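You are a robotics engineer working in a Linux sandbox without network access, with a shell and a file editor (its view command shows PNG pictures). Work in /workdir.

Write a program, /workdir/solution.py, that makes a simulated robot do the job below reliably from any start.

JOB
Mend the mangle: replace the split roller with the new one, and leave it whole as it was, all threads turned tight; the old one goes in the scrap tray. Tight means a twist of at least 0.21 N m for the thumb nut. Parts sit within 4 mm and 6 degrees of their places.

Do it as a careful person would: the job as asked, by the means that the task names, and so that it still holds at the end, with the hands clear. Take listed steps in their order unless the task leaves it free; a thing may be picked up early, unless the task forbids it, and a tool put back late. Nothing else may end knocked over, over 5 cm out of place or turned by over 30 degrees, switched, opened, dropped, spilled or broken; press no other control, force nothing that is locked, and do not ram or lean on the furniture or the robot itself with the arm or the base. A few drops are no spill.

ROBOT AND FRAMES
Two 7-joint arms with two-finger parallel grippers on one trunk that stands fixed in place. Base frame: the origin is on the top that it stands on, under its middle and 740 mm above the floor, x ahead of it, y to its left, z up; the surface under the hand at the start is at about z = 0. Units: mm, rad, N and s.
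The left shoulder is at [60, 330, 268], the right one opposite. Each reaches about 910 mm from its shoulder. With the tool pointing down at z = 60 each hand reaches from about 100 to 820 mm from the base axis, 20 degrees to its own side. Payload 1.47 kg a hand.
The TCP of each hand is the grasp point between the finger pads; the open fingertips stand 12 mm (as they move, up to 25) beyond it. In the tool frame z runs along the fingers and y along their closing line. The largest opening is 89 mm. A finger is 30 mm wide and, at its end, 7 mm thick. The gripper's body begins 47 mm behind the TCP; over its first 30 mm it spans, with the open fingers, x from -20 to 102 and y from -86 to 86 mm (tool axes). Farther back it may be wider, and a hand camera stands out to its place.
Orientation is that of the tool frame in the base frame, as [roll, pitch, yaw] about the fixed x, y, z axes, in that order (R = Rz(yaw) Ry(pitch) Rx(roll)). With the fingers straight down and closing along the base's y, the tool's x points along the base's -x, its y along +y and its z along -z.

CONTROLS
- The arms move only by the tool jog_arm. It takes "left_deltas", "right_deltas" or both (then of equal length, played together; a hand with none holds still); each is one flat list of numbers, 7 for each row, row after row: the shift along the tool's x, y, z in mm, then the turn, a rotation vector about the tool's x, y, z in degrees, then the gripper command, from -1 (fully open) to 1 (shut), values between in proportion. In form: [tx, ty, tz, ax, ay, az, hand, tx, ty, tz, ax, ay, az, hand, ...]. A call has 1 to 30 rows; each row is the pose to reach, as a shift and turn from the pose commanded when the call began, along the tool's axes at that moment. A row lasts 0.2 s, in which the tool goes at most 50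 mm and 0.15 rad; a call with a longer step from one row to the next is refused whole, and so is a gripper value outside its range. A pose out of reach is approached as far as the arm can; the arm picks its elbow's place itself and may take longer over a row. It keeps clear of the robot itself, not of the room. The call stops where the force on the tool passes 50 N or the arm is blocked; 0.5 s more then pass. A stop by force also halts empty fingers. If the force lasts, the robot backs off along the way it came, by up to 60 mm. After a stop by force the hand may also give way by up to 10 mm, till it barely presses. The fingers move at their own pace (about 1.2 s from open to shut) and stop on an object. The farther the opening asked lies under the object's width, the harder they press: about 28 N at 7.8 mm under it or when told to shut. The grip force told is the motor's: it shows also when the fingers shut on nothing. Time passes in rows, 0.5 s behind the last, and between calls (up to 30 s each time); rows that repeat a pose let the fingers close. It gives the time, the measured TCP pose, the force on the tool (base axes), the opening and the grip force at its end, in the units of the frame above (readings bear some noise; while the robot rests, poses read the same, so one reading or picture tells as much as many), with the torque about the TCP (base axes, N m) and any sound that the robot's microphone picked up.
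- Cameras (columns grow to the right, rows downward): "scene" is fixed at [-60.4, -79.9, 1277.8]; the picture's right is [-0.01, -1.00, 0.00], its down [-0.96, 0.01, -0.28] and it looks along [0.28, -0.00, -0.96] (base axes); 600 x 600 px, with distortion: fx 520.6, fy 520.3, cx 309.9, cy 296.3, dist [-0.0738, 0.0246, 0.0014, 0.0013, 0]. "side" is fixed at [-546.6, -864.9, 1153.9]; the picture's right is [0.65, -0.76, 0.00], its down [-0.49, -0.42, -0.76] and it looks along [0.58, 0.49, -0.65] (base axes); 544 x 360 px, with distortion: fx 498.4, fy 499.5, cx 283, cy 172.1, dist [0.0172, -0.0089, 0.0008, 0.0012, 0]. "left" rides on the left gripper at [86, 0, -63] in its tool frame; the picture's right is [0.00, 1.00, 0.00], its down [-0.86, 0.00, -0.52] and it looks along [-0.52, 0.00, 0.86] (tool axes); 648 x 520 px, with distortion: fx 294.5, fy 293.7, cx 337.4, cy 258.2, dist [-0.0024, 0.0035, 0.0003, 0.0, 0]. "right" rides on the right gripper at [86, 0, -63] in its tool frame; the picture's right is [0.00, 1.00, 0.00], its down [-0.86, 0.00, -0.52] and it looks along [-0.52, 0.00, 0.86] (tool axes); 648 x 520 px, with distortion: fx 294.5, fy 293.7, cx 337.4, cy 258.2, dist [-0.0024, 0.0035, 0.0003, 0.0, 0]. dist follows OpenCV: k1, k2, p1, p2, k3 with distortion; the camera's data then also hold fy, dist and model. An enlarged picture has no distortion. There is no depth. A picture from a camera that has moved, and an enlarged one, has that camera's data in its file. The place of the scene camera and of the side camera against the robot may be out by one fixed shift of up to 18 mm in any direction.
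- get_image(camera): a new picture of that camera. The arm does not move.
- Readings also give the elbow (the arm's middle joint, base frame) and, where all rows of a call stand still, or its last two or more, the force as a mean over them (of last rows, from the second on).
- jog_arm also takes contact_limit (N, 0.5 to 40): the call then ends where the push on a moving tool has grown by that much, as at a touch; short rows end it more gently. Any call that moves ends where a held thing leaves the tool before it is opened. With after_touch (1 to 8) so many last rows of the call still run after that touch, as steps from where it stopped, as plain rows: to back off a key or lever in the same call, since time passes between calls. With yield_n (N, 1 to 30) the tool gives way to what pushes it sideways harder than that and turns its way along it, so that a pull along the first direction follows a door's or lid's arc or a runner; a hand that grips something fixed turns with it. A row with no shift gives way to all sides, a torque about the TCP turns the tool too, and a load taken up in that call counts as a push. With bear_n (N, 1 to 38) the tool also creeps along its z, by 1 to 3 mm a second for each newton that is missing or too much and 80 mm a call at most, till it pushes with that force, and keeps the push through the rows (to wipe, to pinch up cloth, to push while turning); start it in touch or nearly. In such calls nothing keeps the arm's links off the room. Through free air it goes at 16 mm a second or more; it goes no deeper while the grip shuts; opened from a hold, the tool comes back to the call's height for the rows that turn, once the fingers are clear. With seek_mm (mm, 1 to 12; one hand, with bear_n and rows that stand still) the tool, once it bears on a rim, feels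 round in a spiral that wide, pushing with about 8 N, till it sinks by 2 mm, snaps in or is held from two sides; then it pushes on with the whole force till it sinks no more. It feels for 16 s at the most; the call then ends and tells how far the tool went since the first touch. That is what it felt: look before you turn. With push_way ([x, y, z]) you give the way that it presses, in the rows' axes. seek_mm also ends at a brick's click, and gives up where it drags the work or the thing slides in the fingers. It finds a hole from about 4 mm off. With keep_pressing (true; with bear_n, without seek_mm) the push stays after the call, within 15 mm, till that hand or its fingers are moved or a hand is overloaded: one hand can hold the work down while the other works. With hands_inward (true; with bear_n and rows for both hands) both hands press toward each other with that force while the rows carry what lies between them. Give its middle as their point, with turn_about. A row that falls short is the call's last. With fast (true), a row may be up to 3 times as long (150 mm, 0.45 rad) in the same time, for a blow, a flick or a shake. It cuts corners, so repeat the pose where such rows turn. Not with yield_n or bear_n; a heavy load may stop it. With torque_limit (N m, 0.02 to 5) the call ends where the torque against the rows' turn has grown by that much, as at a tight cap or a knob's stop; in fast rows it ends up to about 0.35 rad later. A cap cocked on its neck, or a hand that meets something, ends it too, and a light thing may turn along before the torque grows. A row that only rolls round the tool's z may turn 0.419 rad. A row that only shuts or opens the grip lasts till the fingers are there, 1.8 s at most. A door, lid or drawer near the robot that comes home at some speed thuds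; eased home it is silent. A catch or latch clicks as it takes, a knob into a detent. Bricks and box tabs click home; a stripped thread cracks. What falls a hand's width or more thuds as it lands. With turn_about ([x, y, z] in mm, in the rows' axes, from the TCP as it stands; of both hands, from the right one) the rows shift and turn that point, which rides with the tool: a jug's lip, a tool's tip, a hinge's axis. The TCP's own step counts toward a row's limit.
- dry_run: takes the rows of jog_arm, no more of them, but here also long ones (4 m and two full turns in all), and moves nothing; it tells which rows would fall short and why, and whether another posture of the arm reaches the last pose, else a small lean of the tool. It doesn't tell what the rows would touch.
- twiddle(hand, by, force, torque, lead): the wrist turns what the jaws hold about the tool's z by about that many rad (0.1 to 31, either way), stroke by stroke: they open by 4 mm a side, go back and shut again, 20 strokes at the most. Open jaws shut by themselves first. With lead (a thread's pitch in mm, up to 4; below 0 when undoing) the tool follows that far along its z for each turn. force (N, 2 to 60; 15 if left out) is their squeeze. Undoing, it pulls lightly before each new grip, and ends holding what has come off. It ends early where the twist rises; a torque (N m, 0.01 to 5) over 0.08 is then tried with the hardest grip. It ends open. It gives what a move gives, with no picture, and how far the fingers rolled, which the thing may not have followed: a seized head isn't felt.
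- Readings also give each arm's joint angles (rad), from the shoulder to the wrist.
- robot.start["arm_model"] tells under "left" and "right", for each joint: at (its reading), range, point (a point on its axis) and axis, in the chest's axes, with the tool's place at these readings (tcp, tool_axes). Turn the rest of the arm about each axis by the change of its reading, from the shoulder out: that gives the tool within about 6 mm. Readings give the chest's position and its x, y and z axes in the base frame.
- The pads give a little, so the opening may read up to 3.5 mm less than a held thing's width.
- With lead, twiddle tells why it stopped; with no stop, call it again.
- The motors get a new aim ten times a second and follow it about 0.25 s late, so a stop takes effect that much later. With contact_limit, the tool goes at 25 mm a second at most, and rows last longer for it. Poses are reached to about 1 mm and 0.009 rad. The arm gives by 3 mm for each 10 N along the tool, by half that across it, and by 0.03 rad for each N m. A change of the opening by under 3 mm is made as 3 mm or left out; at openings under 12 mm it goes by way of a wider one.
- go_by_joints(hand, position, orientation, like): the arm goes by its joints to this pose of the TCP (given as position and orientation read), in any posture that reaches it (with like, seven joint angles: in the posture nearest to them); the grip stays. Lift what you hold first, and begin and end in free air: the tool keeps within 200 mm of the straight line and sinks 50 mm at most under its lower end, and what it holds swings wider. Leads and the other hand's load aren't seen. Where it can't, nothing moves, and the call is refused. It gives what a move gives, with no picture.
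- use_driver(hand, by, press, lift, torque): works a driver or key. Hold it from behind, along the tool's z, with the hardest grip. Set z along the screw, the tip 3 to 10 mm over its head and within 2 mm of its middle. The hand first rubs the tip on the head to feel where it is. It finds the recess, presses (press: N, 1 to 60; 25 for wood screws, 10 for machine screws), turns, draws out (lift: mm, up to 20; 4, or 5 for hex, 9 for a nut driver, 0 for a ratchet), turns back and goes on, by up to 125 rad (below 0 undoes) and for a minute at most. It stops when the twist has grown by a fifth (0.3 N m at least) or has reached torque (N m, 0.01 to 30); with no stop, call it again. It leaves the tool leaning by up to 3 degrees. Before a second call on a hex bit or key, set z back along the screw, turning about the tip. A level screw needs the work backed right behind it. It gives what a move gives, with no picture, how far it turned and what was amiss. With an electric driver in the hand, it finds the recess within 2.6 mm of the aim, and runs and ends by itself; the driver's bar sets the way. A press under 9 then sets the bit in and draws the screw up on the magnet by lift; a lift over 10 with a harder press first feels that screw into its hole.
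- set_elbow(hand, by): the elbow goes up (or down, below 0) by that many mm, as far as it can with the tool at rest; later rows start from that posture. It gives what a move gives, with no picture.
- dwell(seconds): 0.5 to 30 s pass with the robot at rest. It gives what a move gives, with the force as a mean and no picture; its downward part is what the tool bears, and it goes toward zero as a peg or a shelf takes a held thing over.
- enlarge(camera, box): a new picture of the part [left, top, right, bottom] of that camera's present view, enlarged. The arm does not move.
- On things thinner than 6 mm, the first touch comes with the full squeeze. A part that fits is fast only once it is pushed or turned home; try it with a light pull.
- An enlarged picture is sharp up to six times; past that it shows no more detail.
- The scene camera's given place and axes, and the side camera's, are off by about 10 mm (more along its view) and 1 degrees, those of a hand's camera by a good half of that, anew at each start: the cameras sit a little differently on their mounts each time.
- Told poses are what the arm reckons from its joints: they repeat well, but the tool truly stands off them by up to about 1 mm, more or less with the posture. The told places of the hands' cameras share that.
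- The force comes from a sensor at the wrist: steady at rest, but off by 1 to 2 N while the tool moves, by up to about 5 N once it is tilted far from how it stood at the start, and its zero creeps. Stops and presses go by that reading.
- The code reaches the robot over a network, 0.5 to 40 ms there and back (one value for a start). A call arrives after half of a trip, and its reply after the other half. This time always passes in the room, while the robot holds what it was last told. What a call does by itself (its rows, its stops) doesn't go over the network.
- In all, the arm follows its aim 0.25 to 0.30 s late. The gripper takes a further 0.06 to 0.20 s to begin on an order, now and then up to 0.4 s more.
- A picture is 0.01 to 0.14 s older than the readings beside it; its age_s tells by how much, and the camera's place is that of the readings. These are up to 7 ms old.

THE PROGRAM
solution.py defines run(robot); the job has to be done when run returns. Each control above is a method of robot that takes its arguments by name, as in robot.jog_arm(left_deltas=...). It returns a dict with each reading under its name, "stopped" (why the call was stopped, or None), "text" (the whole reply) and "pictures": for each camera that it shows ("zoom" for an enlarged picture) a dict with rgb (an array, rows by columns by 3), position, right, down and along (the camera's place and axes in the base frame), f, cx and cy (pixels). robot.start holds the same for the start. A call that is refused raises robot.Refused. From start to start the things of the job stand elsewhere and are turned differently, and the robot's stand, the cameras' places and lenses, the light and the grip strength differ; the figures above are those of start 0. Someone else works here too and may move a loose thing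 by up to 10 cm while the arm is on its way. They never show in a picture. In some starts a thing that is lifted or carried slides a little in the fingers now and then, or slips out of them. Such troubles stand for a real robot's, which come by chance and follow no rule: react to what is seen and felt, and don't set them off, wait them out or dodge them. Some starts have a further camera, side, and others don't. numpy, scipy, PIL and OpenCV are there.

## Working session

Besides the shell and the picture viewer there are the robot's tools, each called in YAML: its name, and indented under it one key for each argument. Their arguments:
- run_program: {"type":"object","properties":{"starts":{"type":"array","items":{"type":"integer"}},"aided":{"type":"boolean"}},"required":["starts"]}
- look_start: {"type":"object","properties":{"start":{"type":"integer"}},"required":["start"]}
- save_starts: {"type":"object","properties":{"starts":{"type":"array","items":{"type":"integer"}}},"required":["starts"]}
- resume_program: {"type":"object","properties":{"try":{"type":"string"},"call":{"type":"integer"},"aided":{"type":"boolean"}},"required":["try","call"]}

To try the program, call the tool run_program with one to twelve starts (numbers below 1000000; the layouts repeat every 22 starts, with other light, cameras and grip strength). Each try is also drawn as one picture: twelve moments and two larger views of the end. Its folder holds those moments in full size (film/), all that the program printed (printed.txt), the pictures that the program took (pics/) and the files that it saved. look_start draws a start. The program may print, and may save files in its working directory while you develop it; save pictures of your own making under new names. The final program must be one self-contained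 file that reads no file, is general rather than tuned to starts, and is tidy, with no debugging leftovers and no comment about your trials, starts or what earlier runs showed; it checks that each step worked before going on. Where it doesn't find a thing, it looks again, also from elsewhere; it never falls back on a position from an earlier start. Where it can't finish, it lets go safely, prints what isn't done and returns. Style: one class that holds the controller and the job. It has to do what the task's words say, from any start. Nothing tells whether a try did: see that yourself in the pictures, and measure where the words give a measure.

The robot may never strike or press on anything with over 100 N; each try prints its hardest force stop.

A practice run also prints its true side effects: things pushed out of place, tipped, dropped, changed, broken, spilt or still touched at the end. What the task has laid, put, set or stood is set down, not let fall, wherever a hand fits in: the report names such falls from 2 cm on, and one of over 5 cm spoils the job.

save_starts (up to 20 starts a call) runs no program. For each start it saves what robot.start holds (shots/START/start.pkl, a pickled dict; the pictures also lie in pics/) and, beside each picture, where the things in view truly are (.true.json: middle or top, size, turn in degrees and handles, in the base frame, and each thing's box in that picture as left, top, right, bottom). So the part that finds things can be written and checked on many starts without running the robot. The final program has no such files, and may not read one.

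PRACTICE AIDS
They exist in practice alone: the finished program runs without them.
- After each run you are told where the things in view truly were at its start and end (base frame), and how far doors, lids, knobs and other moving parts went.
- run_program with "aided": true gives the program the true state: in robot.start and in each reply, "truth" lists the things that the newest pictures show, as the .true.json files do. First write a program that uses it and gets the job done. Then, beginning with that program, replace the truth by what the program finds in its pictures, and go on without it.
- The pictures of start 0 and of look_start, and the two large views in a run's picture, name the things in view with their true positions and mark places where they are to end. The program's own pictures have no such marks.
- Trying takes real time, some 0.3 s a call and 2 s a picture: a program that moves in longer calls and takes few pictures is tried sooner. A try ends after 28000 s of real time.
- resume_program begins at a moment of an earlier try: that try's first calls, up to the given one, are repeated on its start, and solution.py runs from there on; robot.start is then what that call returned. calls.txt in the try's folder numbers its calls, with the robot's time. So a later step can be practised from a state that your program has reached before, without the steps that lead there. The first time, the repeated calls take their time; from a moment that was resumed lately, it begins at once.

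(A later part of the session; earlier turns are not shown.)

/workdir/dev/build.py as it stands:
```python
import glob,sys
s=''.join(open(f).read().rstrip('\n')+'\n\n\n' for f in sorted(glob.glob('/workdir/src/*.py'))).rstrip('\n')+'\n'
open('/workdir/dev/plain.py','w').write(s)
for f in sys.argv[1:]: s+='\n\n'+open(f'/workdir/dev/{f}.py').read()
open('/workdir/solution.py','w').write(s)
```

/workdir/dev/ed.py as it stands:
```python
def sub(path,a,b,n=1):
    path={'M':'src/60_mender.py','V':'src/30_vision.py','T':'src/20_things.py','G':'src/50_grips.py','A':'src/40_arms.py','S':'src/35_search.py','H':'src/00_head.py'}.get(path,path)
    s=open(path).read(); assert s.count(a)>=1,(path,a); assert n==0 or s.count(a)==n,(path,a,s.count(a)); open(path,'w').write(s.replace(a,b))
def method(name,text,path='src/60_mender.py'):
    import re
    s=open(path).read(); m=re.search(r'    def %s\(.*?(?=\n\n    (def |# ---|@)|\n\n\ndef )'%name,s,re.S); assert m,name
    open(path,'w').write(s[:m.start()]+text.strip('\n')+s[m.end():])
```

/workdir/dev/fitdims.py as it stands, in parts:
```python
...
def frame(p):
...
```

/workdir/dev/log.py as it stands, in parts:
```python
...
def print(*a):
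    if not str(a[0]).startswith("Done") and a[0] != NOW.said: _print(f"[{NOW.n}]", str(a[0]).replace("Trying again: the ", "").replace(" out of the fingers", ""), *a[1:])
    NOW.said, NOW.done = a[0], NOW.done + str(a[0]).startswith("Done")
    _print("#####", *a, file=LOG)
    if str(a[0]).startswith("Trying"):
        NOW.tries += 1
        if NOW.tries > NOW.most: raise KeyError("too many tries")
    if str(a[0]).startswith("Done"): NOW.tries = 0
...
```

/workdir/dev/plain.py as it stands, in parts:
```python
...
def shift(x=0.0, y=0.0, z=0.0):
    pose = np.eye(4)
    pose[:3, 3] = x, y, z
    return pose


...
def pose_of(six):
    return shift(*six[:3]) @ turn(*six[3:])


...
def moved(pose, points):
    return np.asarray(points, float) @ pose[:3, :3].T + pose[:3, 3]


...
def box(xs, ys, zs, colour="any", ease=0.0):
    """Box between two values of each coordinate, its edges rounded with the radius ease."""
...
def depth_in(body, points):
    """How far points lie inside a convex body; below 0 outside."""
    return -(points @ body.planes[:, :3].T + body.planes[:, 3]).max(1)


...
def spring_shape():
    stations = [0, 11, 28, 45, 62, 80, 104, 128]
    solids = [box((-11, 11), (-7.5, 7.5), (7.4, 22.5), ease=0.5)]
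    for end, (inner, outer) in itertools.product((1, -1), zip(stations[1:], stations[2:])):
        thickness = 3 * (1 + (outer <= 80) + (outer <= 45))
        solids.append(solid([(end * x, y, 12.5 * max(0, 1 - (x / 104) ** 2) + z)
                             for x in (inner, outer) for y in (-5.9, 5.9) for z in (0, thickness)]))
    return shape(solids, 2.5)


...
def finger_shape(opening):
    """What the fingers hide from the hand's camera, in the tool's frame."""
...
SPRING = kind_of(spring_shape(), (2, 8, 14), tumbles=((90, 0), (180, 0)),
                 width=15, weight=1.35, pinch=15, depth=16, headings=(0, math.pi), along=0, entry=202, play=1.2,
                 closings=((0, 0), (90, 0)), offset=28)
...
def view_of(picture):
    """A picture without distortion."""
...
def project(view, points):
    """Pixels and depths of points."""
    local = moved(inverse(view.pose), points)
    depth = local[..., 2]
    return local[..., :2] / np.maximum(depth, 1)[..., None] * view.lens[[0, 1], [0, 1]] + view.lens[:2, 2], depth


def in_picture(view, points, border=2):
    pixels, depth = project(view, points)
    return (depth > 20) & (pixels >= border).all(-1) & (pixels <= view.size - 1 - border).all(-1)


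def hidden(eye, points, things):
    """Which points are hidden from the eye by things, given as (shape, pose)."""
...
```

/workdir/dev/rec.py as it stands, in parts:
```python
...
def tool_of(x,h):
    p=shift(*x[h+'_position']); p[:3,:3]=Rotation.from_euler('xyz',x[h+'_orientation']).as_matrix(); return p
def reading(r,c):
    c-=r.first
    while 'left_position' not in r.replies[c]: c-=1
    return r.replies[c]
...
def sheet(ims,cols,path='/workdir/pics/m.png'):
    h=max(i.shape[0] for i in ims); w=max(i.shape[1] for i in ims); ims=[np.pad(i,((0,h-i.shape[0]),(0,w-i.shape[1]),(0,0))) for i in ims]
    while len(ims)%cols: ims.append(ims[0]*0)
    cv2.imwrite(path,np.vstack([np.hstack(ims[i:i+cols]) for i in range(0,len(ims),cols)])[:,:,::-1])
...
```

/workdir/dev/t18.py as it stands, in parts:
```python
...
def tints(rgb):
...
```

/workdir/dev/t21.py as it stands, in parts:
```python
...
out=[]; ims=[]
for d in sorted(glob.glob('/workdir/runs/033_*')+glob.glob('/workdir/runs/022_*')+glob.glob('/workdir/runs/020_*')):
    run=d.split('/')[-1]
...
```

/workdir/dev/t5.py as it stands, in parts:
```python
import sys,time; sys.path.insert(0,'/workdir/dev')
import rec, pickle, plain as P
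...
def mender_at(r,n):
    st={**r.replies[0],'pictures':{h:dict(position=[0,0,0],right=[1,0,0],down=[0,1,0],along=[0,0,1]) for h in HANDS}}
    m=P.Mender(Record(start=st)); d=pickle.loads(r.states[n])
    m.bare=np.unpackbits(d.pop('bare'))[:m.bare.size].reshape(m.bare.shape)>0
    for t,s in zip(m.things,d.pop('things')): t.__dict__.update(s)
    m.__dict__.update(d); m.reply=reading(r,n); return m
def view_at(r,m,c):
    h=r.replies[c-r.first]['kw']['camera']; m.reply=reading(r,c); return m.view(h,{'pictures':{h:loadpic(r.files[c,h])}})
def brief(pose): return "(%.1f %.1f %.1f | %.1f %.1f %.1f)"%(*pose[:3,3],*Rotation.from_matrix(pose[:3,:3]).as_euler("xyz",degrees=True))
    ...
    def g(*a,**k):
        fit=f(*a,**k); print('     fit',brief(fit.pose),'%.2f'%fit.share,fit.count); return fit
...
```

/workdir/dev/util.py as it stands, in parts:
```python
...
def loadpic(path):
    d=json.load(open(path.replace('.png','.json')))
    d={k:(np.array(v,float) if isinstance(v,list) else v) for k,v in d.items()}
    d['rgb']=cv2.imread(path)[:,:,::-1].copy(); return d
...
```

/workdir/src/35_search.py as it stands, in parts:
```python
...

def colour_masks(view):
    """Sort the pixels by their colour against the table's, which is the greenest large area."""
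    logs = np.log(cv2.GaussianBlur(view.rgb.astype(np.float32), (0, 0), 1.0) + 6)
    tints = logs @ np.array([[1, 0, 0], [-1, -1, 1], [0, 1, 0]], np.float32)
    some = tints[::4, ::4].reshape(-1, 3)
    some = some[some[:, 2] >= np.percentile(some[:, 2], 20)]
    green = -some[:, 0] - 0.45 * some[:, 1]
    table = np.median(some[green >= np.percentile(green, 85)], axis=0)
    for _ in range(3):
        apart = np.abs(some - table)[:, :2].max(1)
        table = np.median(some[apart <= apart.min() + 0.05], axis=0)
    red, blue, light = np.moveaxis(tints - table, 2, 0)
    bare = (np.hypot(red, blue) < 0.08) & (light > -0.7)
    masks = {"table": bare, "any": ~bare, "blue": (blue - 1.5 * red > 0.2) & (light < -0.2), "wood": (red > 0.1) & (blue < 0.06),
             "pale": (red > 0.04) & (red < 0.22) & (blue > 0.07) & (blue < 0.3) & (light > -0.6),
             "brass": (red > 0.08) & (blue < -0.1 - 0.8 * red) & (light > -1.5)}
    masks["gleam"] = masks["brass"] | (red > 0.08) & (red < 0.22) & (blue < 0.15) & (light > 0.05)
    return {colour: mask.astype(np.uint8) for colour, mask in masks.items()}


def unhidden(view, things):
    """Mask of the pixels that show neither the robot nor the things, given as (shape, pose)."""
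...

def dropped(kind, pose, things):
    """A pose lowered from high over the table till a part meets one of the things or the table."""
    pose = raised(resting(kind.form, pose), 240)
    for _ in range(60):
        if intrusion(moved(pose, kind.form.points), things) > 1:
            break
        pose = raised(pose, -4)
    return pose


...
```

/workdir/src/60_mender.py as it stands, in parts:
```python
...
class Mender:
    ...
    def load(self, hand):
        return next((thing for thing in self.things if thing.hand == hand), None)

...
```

View /workdir/pics/m.png

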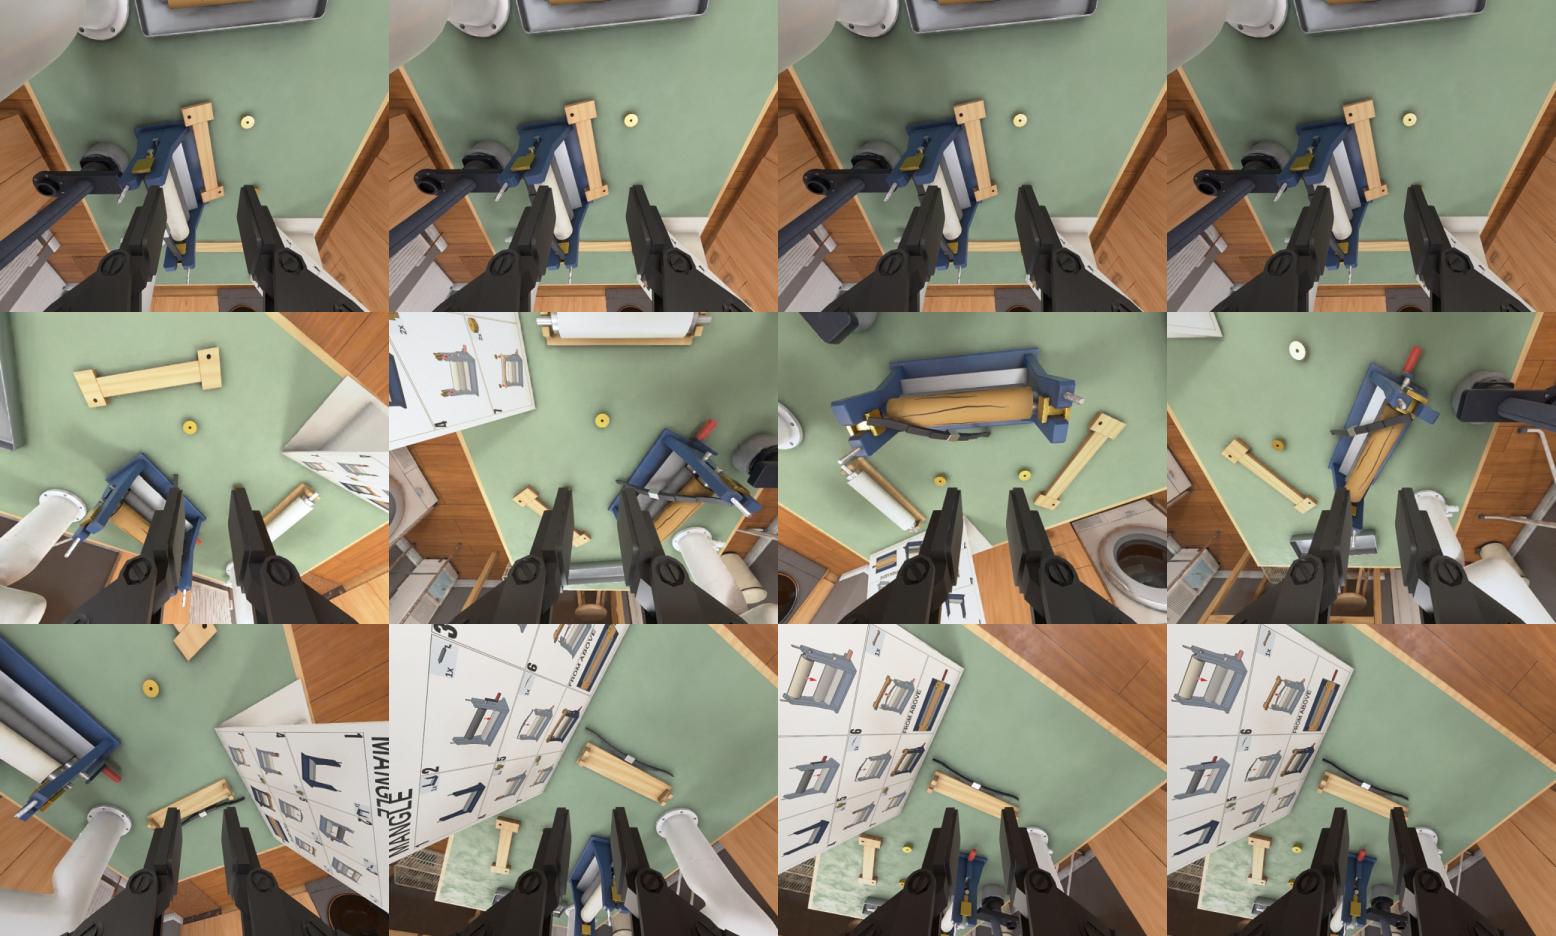

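```bash
cd /workdir && cat src/10_solids.py | sed -n 1,99p; cat > dev/t22.py <<'E'
import sys,warnings,glob,time,re; warnings.simplefilter('ignore'); sys.path.insert(0,'/workdir/dev')
from t5 import *
import inspect
src=inspect.getsource(P.colour_masks); src=src[:src.index('    bare = ')]+'    return red,blue,light\n'; ns=dict(vars(P)); exec(src,ns); tints=ns['colour_masks']
xs=np.r_[np.arange(-120,-15,8),np.arange(20,121,8)]; pts=np.c_[xs,0*xs,12.5*np.maximum(0,1-(xs/104)**2)+2]
rows=[]
for d in sorted(glob.glob('/workdir/runs/033_*')+glob.glob('/workdir/runs/022_*')+glob.glob('/workdir/runs/020_*')):
    run=d.split('/')[-1]
    try: r=load(run)
    except Exception as e: continue
    tr={}
    for c,h in sorted(r.files):
        x=r.replies[c-r.first]; t=[t for t in x.get('truth',[]) if 'spring' in t['name']]
        fs=[f for f in r.fits if f['name']=='SPRING' and f['who']=='fitted' and f['share']>0.7 and t and np.linalg.norm(moved(f['pose'],SPRING.middle)-t[0]['centre'])<8 and any(w[0]==c for w in f['views'])]
        if not fs: continue
        f=max(fs,key=lambda f:f['share']); w=[w for w in f['views'] if w[0]==c][0]
        v=view_of(loadpic(r.files[c,h])); v.pose=w[2]; x=reading(r,c)
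        v.covers=[(finger_shape(np.clip(x[h+'_width'],0,89)),tool_of(x,h))]
        p=moved(f['pose'],pts); k=in_picture(v,p)&~hidden(v.pose[:3,3],p,v.covers)
        if k.sum()<6: continue
        q=np.rint(project(v,p[k])[0]).astype(int); T=np.array(tints(v))[:,q[:,1],q[:,0]]
        rows.append((run[:3]+run[-3:],c,np.linalg.norm(v.pose[:3,3]-f['pose'][:3,3]),T))
pickle.dump(rows,open('/tmp/spr.pkl','wb'))
med=np.array([np.median(x[3],axis=1) for x in rows]); print(len(rows)); print(np.percentile(med,[0,5,25,50,75,95,100],axis=0))
al=np.concatenate([x[3] for x in rows],axis=1); print(np.percentile(al,[2,10,50,90,98],axis=1))
E
python3 dev/build.py log >/dev/null; time python3 dev/t22.py
```

```text
# --------------------------------------------------------------------------------------------- shapes

def solid(points, colour="any"):
    """Convex body with its face planes, and its edges with the normals of the faces beside them."""
    points = np.asarray(points, float)
    hull = ConvexHull(points)
    edges = []
    for face, neighbours in enumerate(hull.neighbors):
        for corner, other in enumerate(neighbours):
            normals = hull.equations[[face, other], :3]
            if face < other and normals[0] @ normals[1] < 0.99999:
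                edges.append((points[np.delete(hull.simplices[face], corner)], normals))
    corners = points[hull.vertices]
    middle = (corners.min(0) + corners.max(0)) / 2
    return Record(corners=corners, planes=np.unique(hull.equations.round(6), axis=0), edges=edges, middle=middle,
                  radius=np.linalg.norm(corners - middle, axis=1).max(), colour=colour)


def box(xs, ys, zs, colour="any", ease=0.0):
    """Box between two values of each coordinate, its edges rounded with the radius ease."""
    corners = np.array(list(itertools.product(xs, ys, zs)), float)
    if ease:
        outward = np.sign(corners - corners.mean(0))
        bulges = np.r_[np.eye(3), (1 - np.eye(3)) / math.sqrt(2)]
        corners = ((corners - ease * outward)[:, None] + ease * outward[:, None] * bulges).reshape(-1, 3)
    return solid(corners, colour)


def rod(radius, ends, colour="any", axis=2, at=(0, 0), sides=36):
    """Cylinder along a coordinate axis; at holds its other two coordinates."""
    ring = [(at[0] + radius * math.cos(a), at[1] + radius * math.sin(a)) for a in np.arange(sides) * 2 * math.pi / sides]
    return solid([(*point[:axis], end, *point[axis:]) for point in ring for end in ends], colour)


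def depth_in(body, points):
    """How far points lie inside a convex body; below 0 outside."""
    return -(points @ body.planes[:, :3].T + body.planes[:, 3]).max(1)


def intrusion(points, things):
    """How deep points reach into things, given as (shape, pose)."""
    return max(depth_in(body, moved(inverse(pose), points)).max() for form, pose in things for body in form.solids)


def resting(form, pose):
    """A pose raised or lowered till a shape touches the table."""
    return raised(pose, -moved(pose, form.corners)[:, 2].min())


def shape(solids, spacing, bores=()):
    """A thing made of convex bodies, with points along its edges. A bore (x, y, z, radius) adds the rim of a hole
    in a top face."""
    marks = []
    for body in solids:
        found = []
        for (a, b), normals in body.edges:
            length = np.linalg.norm(b - a)
            count = round(length / spacing + 0.3)
            for share in (np.arange(count) + 0.5) / count:
                found.append([a + share * (b - a), (b - a) / length, *normals])
        found = np.array(found)
        for other in solids:
            if other is not body:
                found = found[depth_in(other, found[:, 0]) < -0.05]
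        marks.append(found)
    for x, y, z, radius in bores:
        marks.append([[(x + radius * math.cos(a), y + radius * math.sin(a), z), (-math.sin(a), math.cos(a), 0), UP, UP]
                      for a in np.arange(16) * math.pi / 8])
    marks = np.concatenate(marks)
    bend = (marks[:, 2] * marks[:, 3]).sum(1)
    return Record(solids=solids, points=marks[:, 0], tangents=marks[:, 1], normals=marks[:, 2:],
                  sharp=(bend < 0.5) | (bend > 0.99999), corners=np.concatenate([body.corners for body in solids]))


def outposts_of(form, count=40):
    """Points of a shape that lie as far from each other as they can."""
    points = np.r_[form.corners, form.points]
    chosen, apart = [], np.linalg.norm(points - points.mean(0), axis=1)
    for _ in range(count):
        chosen.append(points[apart.argmax()])
        apart = np.linalg.norm(points[:, None] - chosen, axis=2).min(1)
    return np.array(chosen)


def joined(things):
    """One shape made of several, given as (shape, pose)."""
    solids = []
    for form, pose in things:
        for body in form.solids:
            normals = body.planes[:, :3] @ pose[:3, :3].T
            solids.append(Record(planes=np.c_[normals, body.planes[:, 3] - normals @ pose[:3, 3]], radius=body.radius,
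                                 middle=moved(pose, body.middle), corners=moved(pose, body.corners), colour=body.colour))
    return Record(solids=solids, corners=np.concatenate([body.corners for body in solids]),
                  points=np.concatenate([moved(pose, form.points) for form, pose in things]),
                  tangents=np.concatenate([form.tangents @ pose[:3, :3].T for form, pose in things]),
                  normals=np.concatenate([form.normals @ pose[:3, :3].T for form, pose in things]),
                  sharp=np.concatenate([form.sharp for form, _ in things]))


93
[[ 0.06  0.08 -1.33]
 [ 0.06  0.11 -1.15]
 [ 0.07  0.11 -0.79]
 [ 0.11  0.15 -0.59]
 [ 0.12  0.17 -0.53]
 [ 0.14  0.19 -0.45]
 [ 0.18  0.19 -0.01]]
[[ 0.02  0.04 -1.25]
 [ 0.04  0.06 -1.09]
 [ 0.11  0.15 -0.61]
 [ 0.14  0.19 -0.38]
 [ 0.17  0.2   0.17]]
real	0m9.508s
user	0m6.662s
sys	0m2.952s
```

```bash
cd /workdir && python3 - <<'E'
import sys; sys.path.insert(0,'dev')
from ed import *
F='src/35_search.py'
sub(F,'''    masks = {"table": bare, "any": ~bare, "blue": (blue - 1.5 * red > 0.2) & (light < -0.2), "wood": (red > 0.1) & (blue < 0.06),
             "pale": (red > 0.04) & (red < 0.22) & (blue > 0.07) & (blue < 0.3) & (light > -0.6),
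''','''    grey = (red > 0.04) & (red < 0.22) & (blue > 0.07) & (blue < 0.3)
    masks = {"table": bare, "any": ~bare, "blue": (blue - 1.5 * red > 0.2) & (light < -0.2), "wood": (red > 0.1) & (blue < 0.06),
             "pale": grey & (light > -0.6), "dark": grey & (light < -0.3),
''')
sub(F,'''def dropped(''','''def leaning_poses(views, masks, kind, colour, spot):
    """Poses round a spot in which a long part, with one end down and the other one up, lies best within its colour.
    In the outlines of other things the colour counts little, and its lack not at all."""
    random, gains = np.random.default_rng(0), []
    for view, mask in zip(views, masks):
        hits = (view.colours[colour] * unhidden(view, ())).astype(np.float32)
        gains.append(np.where(mask, 1.5 * hits - 0.5, 0.3 * hits))
    axis = kind.middle + np.outer(np.linspace(-110, 110, 12), (1, 0, 0))
    body = (kind.outposts - kind.middle) * (0.95, 0.7, 0.7) + kind.middle
    tries = random.uniform((-230, -230, 4, 0, 0.15, -math.pi), (230, 230, 5, math.pi, 1.1, math.pi), (30000, 6)) + [*spot[:2], 0, 0, 0, 0]
    tries[::2, 3] += math.pi
    for points, blur, width in ((axis, 5, 1), (axis, 3, 0.5), (body, 1.5, 0.25), (body, 1, 0.1), (body, 0.7, 0)):
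        turns = Rotation.from_euler("xyz", tries[:, :2:-1]).as_matrix()
        heights = np.clip(tries[:, 2], 0, 14) - ((kind.outposts - kind.middle) @ turns[:, 2].T).min(0)
        places = np.c_[tries[:, :2], heights]
        clouds, score = places[:, None] + (points - kind.middle) @ np.swapaxes(turns, 1, 2), 0
        for view, gain in zip(views, gains):
            pixels, depth = project(view, clouds)
            score += (cv2.remap(cv2.GaussianBlur(gain, (0, 0), blur), pixels.astype(np.float32), None, cv2.INTER_LINEAR) * (depth > 20)).mean(1)
        best = np.argsort(-score)[:16] if len(tries) > 8000 else score.reshape(16, 400).argmax(1) + 400 * np.arange(16)
        tries = tries[best].repeat(400, axis=0) + width * random.normal(size=(6400, 6)) * (14, 14, 8, 0.15, 0.15, 2.5)
    best = best[np.argsort(-score[best])[:4]]
    return [pose_of(np.r_[places[index], Rotation.from_matrix(turns[index]).as_rotvec()]) @ shift(*-kind.middle) for index in best]


def dropped(''')
E
python3 dev/build.py log >/dev/null; cat > dev/t23.py <<'E'
import sys,warnings,glob,time; warnings.simplefilter('ignore'); sys.path.insert(0,'/workdir/dev')
from t5 import *
for run,c0,name,col in (('033_start137',162,'split','wood'),('033_start144',179,'split','wood'),('033_start143',170,'leaf','dark')):
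    r=load(run); keys=[k[0] for k in sorted(r.files) if k[0]>c0][:4]; m=mender_at(r,keys[0]-1); part=next(t for t in m.things if t.name.startswith(name)); views=[]
    print(run,[(t['centre'],t['yaw'],t['tilt']) for t in r.replies[keys[0]]['truth'] if name in t['name']])
    for c in keys:
        views.append(view_at(r,m,c)); t=time.time()
        masks=[unhidden(v,[(o.form,o.pose) for o in m.things if o is not part]) for v in views]
        ps=P.leaning_poses(views,masks,part.kind,col,m.frame.pose[:3,3])
        print(len(views),'%.1fs'%(time.time()-t),*[brief(p@shift(*part.kind.middle)) for p in ps[:3]])
E
python3 dev/t23.py
```

```text
033_start137 [([225.0, -4.0, 94.0], -115.0, 109)]
1 0.2s (-96.6 117.2 140.5 | 24.9 68.0 142.2) (308.8 54.9 137.4 | 9.6 63.8 -177.9) (302.6 54.6 124.5 | 12.2 64.7 179.2)
2 0.3s (230.2 -7.0 89.4 | -133.3 43.5 65.2) (230.6 -7.0 90.5 | -140.1 42.2 65.6) (232.6 -13.4 88.0 | -118.9 38.1 67.8)
3 0.3s (226.6 0.9 101.5 | -19.0 47.8 55.8) (226.2 3.2 99.7 | -138.0 49.4 55.7) (225.5 2.3 101.3 | -132.3 48.8 55.4)
4 0.4s (227.5 -2.7 99.0 | 150.7 46.4 59.7) (228.2 -1.2 95.4 | -147.3 46.6 60.9) (226.3 -1.1 100.3 | 147.6 45.7 61.4)
033_start144 [([375.0, -1.0, 86.0], 63.0, 45)]
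1 0.2s (515.4 -275.8 88.8 | 46.0 31.0 -76.7) (502.7 -279.2 86.1 | 107.5 32.8 -97.3) (563.1 -289.8 85.4 | -89.8 35.2 -72.8)
2 0.2s (547.8 -337.8 69.6 | 133.7 22.4 -45.7) (532.1 -331.8 69.4 | -112.9 30.2 -55.9) (511.5 -326.3 72.2 | -141.6 31.9 -64.3)
3 0.3s (552.1 -338.5 65.3 | -106.4 26.3 -45.7) (533.0 -349.3 64.8 | -123.3 27.4 -63.1) (526.7 -319.1 75.0 | 63.0 30.9 -46.8)
4 0.4s (567.2 -338.8 59.7 | -89.2 26.0 -41.2) (549.3 -337.6 70.4 | -100.2 32.3 -75.0) (549.4 -325.8 73.1 | -40.4 33.3 -72.7)
033_start143 [([262.0, 45.0, 100.0], -149.0, 46)]
1 0.2s (348.5 147.0 257.0 | 21.5 51.4 176.9) (343.6 123.6 242.6 | 7.5 51.2 176.5) (334.1 154.3 249.8 | 36.2 51.3 179.0)
2 0.2s (50.7 174.3 209.4 | -102.0 30.3 146.1) (17.7 174.3 186.5 | -93.4 32.8 152.5) (20.3 168.2 178.5 | -85.1 36.5 162.8)
3 0.3s (9.3 222.5 167.7 | -19.1 22.4 138.4) (-3.6 190.8 199.9 | -84.0 44.9 156.9) (44.4 178.8 195.9 | 175.3 22.8 137.1)
4 0.4s (28.7 230.0 195.9 | 174.1 18.8 135.9) (-26.9 299.9 211.5 | -108.1 33.4 147.5) (-15.6 241.6 215.7 | 164.9 37.0 117.9)
```

```bash
cd /workdir && python3 - <<'E'
import sys,re; sys.path.insert(0,'dev')
from ed import *
F='src/35_search.py'
s=open(F).read(); a=s.index('def leaning_poses'); b=s.index('def dropped(')
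s=s[:a]+'''def outline_of(mask):
    """A mask filled up to its convex outline."""
    filled = np.zeros(mask.shape, np.uint8)
    if mask.any():
        cv2.fillConvexPoly(filled, cv2.convexHull(cv2.findNonZero(mask.astype(np.uint8))), 1)
    return filled


def leaning_poses(views, masks, kind, form, spot):
    """Poses round a spot in which a long part, with one end down and the other one up, lies best within its colour.
    Against other things and the room the colour counts little, and its lack not at all."""
    random, gains = np.random.default_rng(0), []
    for view, mask in zip(views, masks):
        hits = (view.colours[form.solids[0].colour] * unhidden(view, ())).astype(np.float32)
        gains.append(np.where(mask * outline_of(cv2.erode(view.colours["table"], np.ones((9, 9)))), 1.5 * hits - 0.5, 0.3 * hits))
    body = form.points[np.any([depth_in(body, form.points) > -0.1 for body in form.solids if body.colour], axis=0)]
    body = (random.permutation(body)[:60] - kind.middle) * (0.97, 0.8, 0.8)
    axis = np.outer(np.linspace(-1, 1, 12), (body[:, 0].max(), 0, 0))
    tries = random.uniform((-170, -170, 4, 0, 0.15, 0), (170, 170, 5, 2 * math.pi, 1.1, 0), (30000, 6)) + [*spot[:2], 0, 0, 0, 0]
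    for points, blur, width in ((axis, 5, 1), (axis, 3, 0.5), (body, 1.5, 0.25), (body, 1, 0.1), (body, 0.7, 0)):
        turns = Rotation.from_euler("xyz", tries[:, :2:-1]).as_matrix()
        places = np.c_[tries[:, :2], np.clip(tries[:, 2], 0, 14) - ((kind.outposts - kind.middle) @ turns[:, 2].T).min(0)]
        clouds, score = places[:, None] + points @ np.swapaxes(turns, 1, 2), 0
        for view, gain in zip(views, gains):
            pixels, depth = project(view, clouds)
            soft = cv2.GaussianBlur(gain, (0, 0), blur)
            score += (cv2.remap(soft, pixels.astype(np.float32), None, cv2.INTER_LINEAR) * (depth > 20)).mean(1)
        best = np.argsort(-score)[:16] if width == 1 else score.reshape(16, 400).argmax(1) + 400 * np.arange(16)
        tries = tries[best].repeat(400, axis=0) + width * random.normal(size=(6400, 6)) * (14, 14, 8, 0.15, 0.15, 2.5)
    best = best[np.argsort(-score[best])[:4]]
    return [pose_of(np.r_[places[index], Rotation.from_matrix(turns[index]).as_rotvec()]) @ shift(*-kind.middle) for index in best]


'''+s[b:]
open(F,'w').write(s)
sub('T','''solids = [box((-11, 11), (-7.5, 7.5), (7.4, 22.5), ease=0.5)]
    for end, (inner''','''solids = [box((-11, 11), (-7.5, 7.5), (7.4, 22.5), "grey", ease=0.5)]
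    for end, (inner''')
sub('T','''for z in (0, thickness)]))''','''for z in (0, thickness)], "grey"))''')
sub(F,'''"pale": grey & (light > -0.6), "dark": grey & (light < -0.3),''','''"pale": grey & (light > -0.6), "grey": grey & (light < -0.3),''')
E
python3 dev/build.py log >/dev/null; sed -i "s/'leaf','dark'/'leaf spring','dark'/; s/part.kind,col,m/part.kind,part.form,m/" dev/t23.py; python3 dev/t23.py
```

```text
033_start137 [([225.0, -4.0, 94.0], -115.0, 109)]
1 0.2s (298.3 55.6 119.4 | -154.2 63.3 178.6) (301.6 52.3 131.5 | 177.0 62.4 -173.3) (137.8 -114.3 86.5 | 131.6 38.4 -154.4)
2 0.3s (227.5 -3.2 94.4 | 148.1 43.5 61.9) (228.8 -6.4 91.4 | 144.3 41.6 64.7) (226.6 -4.4 95.6 | 154.0 44.5 62.4)
3 0.4s (227.9 -1.4 93.6 | -178.9 44.3 62.2) (228.2 -1.6 93.0 | 177.4 44.0 62.2) (225.9 2.3 96.9 | -175.6 46.6 60.9)
4 0.5s (228.3 -1.9 93.8 | -178.2 44.7 62.3) (228.3 -1.9 93.6 | 177.5 44.0 62.7) (227.6 -1.8 94.0 | -179.5 44.7 61.5)
033_start144 [([375.0, -1.0, 86.0], 63.0, 45)]
1 0.2s (408.8 104.9 121.2 | -68.8 64.8 -95.7) (407.3 103.4 118.3 | -74.6 62.4 -98.8) (407.4 104.3 121.8 | -69.7 65.4 -96.1)
2 0.3s (352.2 48.4 96.3 | -28.6 45.3 -8.0) (352.2 46.5 97.2 | -29.2 45.9 -5.6) (350.6 49.0 98.1 | -25.2 45.5 -6.8)
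3 0.4s (376.2 5.0 82.2 | -155.9 38.4 62.2) (375.5 6.3 84.3 | -144.9 37.8 63.6) (376.4 7.9 80.1 | -177.6 35.4 60.8)
4 0.5s (376.7 7.6 79.4 | -145.0 37.9 61.0) (379.4 8.2 81.2 | -134.6 39.0 61.6) (377.4 8.1 80.8 | -140.6 38.6 62.3)
033_start143 [([262.0, 45.0, 100.0], -149.0, 46)]
1 0.2s (299.0 146.2 109.0 | -56.2 47.3 175.9) (292.6 158.5 104.0 | 107.2 43.8 174.9) (284.0 147.8 94.6 | -50.5 46.5 -178.3)
2 0.3s (120.2 73.4 87.1 | 49.6 36.0 132.4) (250.2 94.9 78.8 | 140.7 40.2 124.6) (249.9 93.7 80.1 | 131.0 40.1 122.7)
3 0.4s (249.5 33.3 116.2 | -120.6 60.9 -77.3) (249.2 34.1 115.6 | -118.6 61.4 -77.2) (250.9 39.6 117.3 | -33.3 62.3 -66.9)
4 0.4s (248.1 31.9 116.8 | -122.5 60.7 -79.5) (245.8 27.6 113.1 | -123.7 58.6 -84.8) (247.2 29.3 110.5 | 2.1 52.3 -94.2)
```

```bash
cd /workdir && cat > /tmp/q.py <<'E'
import sys,warnings,glob,time; warnings.simplefilter('ignore'); sys.path.insert(0,'/workdir/dev')
from t5 import *
run,c0,name='033_start143',170,'leaf spring'
r=load(run); keys=[k[0] for k in sorted(r.files) if k[0]>c0][:4]; m=mender_at(r,keys[0]-1); part=next(t for t in m.things if t.name.startswith(name)); ims=[];g=[]
for c in keys:
    view=view_at(r,m,c); mask=unhidden(view,[(o.form,o.pose) for o in m.things if o is not part])
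    hits = (view.colours['grey'] * unhidden(view, ())).astype(np.float32)
    gain=np.where(mask * outline_of(cv2.erode(view.colours["table"], np.ones((9, 9)))), 1.5 * hits - 0.5, 0.3 * hits)
    q=project(view,np.array([262,45,100.]))[0].astype(int); sl=np.s_[max(0,q[1]-130):q[1]+130,max(0,q[0]-150):q[0]+150]
    ims.append(view.rgb[sl].copy()); g.append(np.dstack([((gain+0.5)*170).astype(np.uint8)]*3)[sl].copy())
sheet(ims+g,4)
E
python3 /tmp/q.py
```

```text
(no output)
```

View /workdir/pics/m.png

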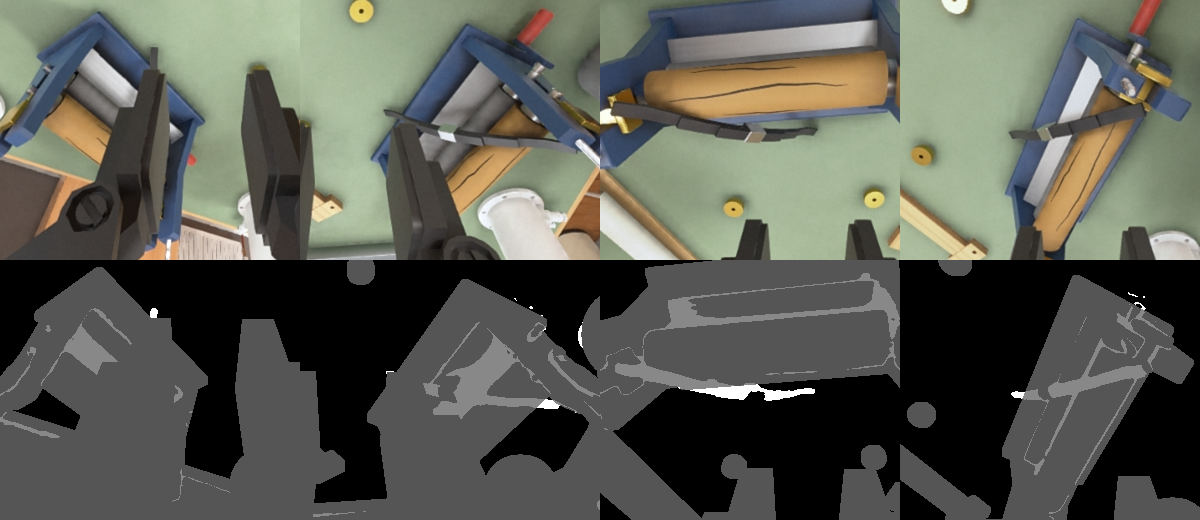

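```bash
cd /workdir && python3 - <<'E'
import sys,re; sys.path.insert(0,'dev')
from ed import *
F='src/35_search.py'
sub(F,'1.5 * hits - 0.5, 0.3 * hits','1.5 * hits - 0.5, 0.7 * hits')
sub(F,'''best = np.argsort(-score)[:16] if width == 1 else score.reshape(16, 400).argmax(1) + 400 * np.arange(16)
        tries = tries[best].repeat(400, axis=0) + width * random.normal(size=(6400, 6))''','''best = np.argsort(-score)[:100] if width == 1 else score.reshape(100, 200).argmax(1) + 200 * np.arange(100)
        tries = tries[best].repeat(200, axis=0) + width * random.normal(size=(20000, 6))''')
E
python3 dev/build.py log >/dev/null; sed -i 's/\[:4\]; m=/[:6]; m=/' dev/t23.py; python3 dev/t23.py
```

```text
033_start137 [([225.0, -4.0, 94.0], -115.0, 109)]
1 0.5s (298.9 53.1 122.9 | 8.9 63.3 -175.2) (291.5 49.0 114.5 | -156.2 59.1 -174.7) (296.6 52.8 118.6 | -165.5 62.2 179.4)
2 0.5s (224.9 -9.6 96.1 | -102.4 39.6 66.7) (225.7 -9.7 95.6 | -107.7 39.4 65.9) (228.9 -4.5 90.8 | 137.8 41.0 64.3)
3 0.7s (227.9 -1.4 92.0 | 154.9 42.5 63.6) (226.6 -2.2 95.3 | 167.2 44.9 61.7) (226.8 -2.0 95.0 | 165.9 44.7 62.1)
4 0.8s (227.2 -1.0 92.7 | 164.1 43.3 62.8) (227.8 -2.5 94.0 | 169.1 44.2 62.1) (228.3 -1.6 92.0 | 157.4 42.6 63.3)
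5 1.0s (227.7 -0.7 93.4 | 166.5 43.8 62.3) (227.2 -1.0 92.7 | 164.1 43.3 62.8) (227.8 -2.5 94.0 | 169.1 44.2 62.1)
6 1.2s (227.7 -0.7 93.4 | 166.5 43.8 62.3) (227.2 -1.0 92.7 | 164.1 43.3 62.8) (227.8 -2.5 94.0 | 169.1 44.2 62.1)
033_start144 [([375.0, -1.0, 86.0], 63.0, 45)]
1 0.4s (407.1 102.7 119.9 | -128.1 62.2 -98.6) (406.0 98.9 116.0 | -126.4 60.9 -98.9) (405.5 97.7 115.8 | -119.1 60.8 -100.9)
2 0.7s (350.7 45.6 98.4 | -26.4 46.5 -5.8) (350.7 47.0 97.7 | -25.3 46.0 -7.4) (351.7 49.4 97.3 | -24.3 45.8 -5.8)
3 0.7s (375.8 4.6 84.1 | 93.6 35.8 60.5) (374.1 4.1 83.3 | 92.7 35.4 61.4) (374.6 3.9 83.1 | 92.4 35.3 61.2)
4 0.9s (374.8 5.3 81.9 | 102.1 34.9 61.6) (373.6 3.8 81.4 | 14.4 35.2 60.6) (374.4 5.3 82.4 | 15.6 35.2 61.6)
5 1.2s (374.4 6.0 81.9 | -49.8 38.2 62.1) (375.2 5.5 82.9 | -53.1 38.8 61.6) (374.7 5.7 81.9 | -57.3 38.5 62.9)
6 1.3s (374.4 6.0 81.9 | -49.8 38.2 62.1) (375.2 5.5 82.9 | -53.1 38.8 61.6) (374.7 5.7 81.9 | -57.3 38.5 62.9)
033_start143 [([262.0, 45.0, 100.0], -149.0, 46)]
1 0.5s (282.2 146.1 93.9 | -58.5 46.8 177.2) (274.8 141.6 92.0 | -83.7 43.5 -179.9) (277.3 152.7 86.7 | 132.9 40.3 -174.3)
2 0.6s (220.0 124.9 39.0 | 162.5 21.7 -147.7) (234.3 125.8 50.0 | 158.0 26.6 -149.5) (218.9 127.0 35.7 | 168.7 20.6 -142.6)
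3 0.8s (238.8 13.8 103.6 | -127.9 53.8 -94.9) (220.3 113.8 37.3 | -8.8 12.3 63.9) (219.8 110.8 34.8 | -11.0 11.3 64.1)
4 0.9s (246.7 38.5 109.5 | -35.6 46.5 33.6) (255.4 40.9 103.3 | 8.9 45.5 31.2) (246.4 39.5 109.6 | -24.1 47.8 35.7)
5 1.2s (257.1 42.5 103.8 | 8.5 45.1 30.8) (248.1 37.8 114.9 | 72.2 47.8 27.8) (256.4 42.0 103.5 | 12.3 46.1 30.7)
6 1.3s (248.3 38.6 116.3 | 76.8 49.2 26.3) (248.5 35.6 111.2 | 66.2 45.1 28.5) (249.7 35.1 107.2 | 60.6 45.9 29.7)
```

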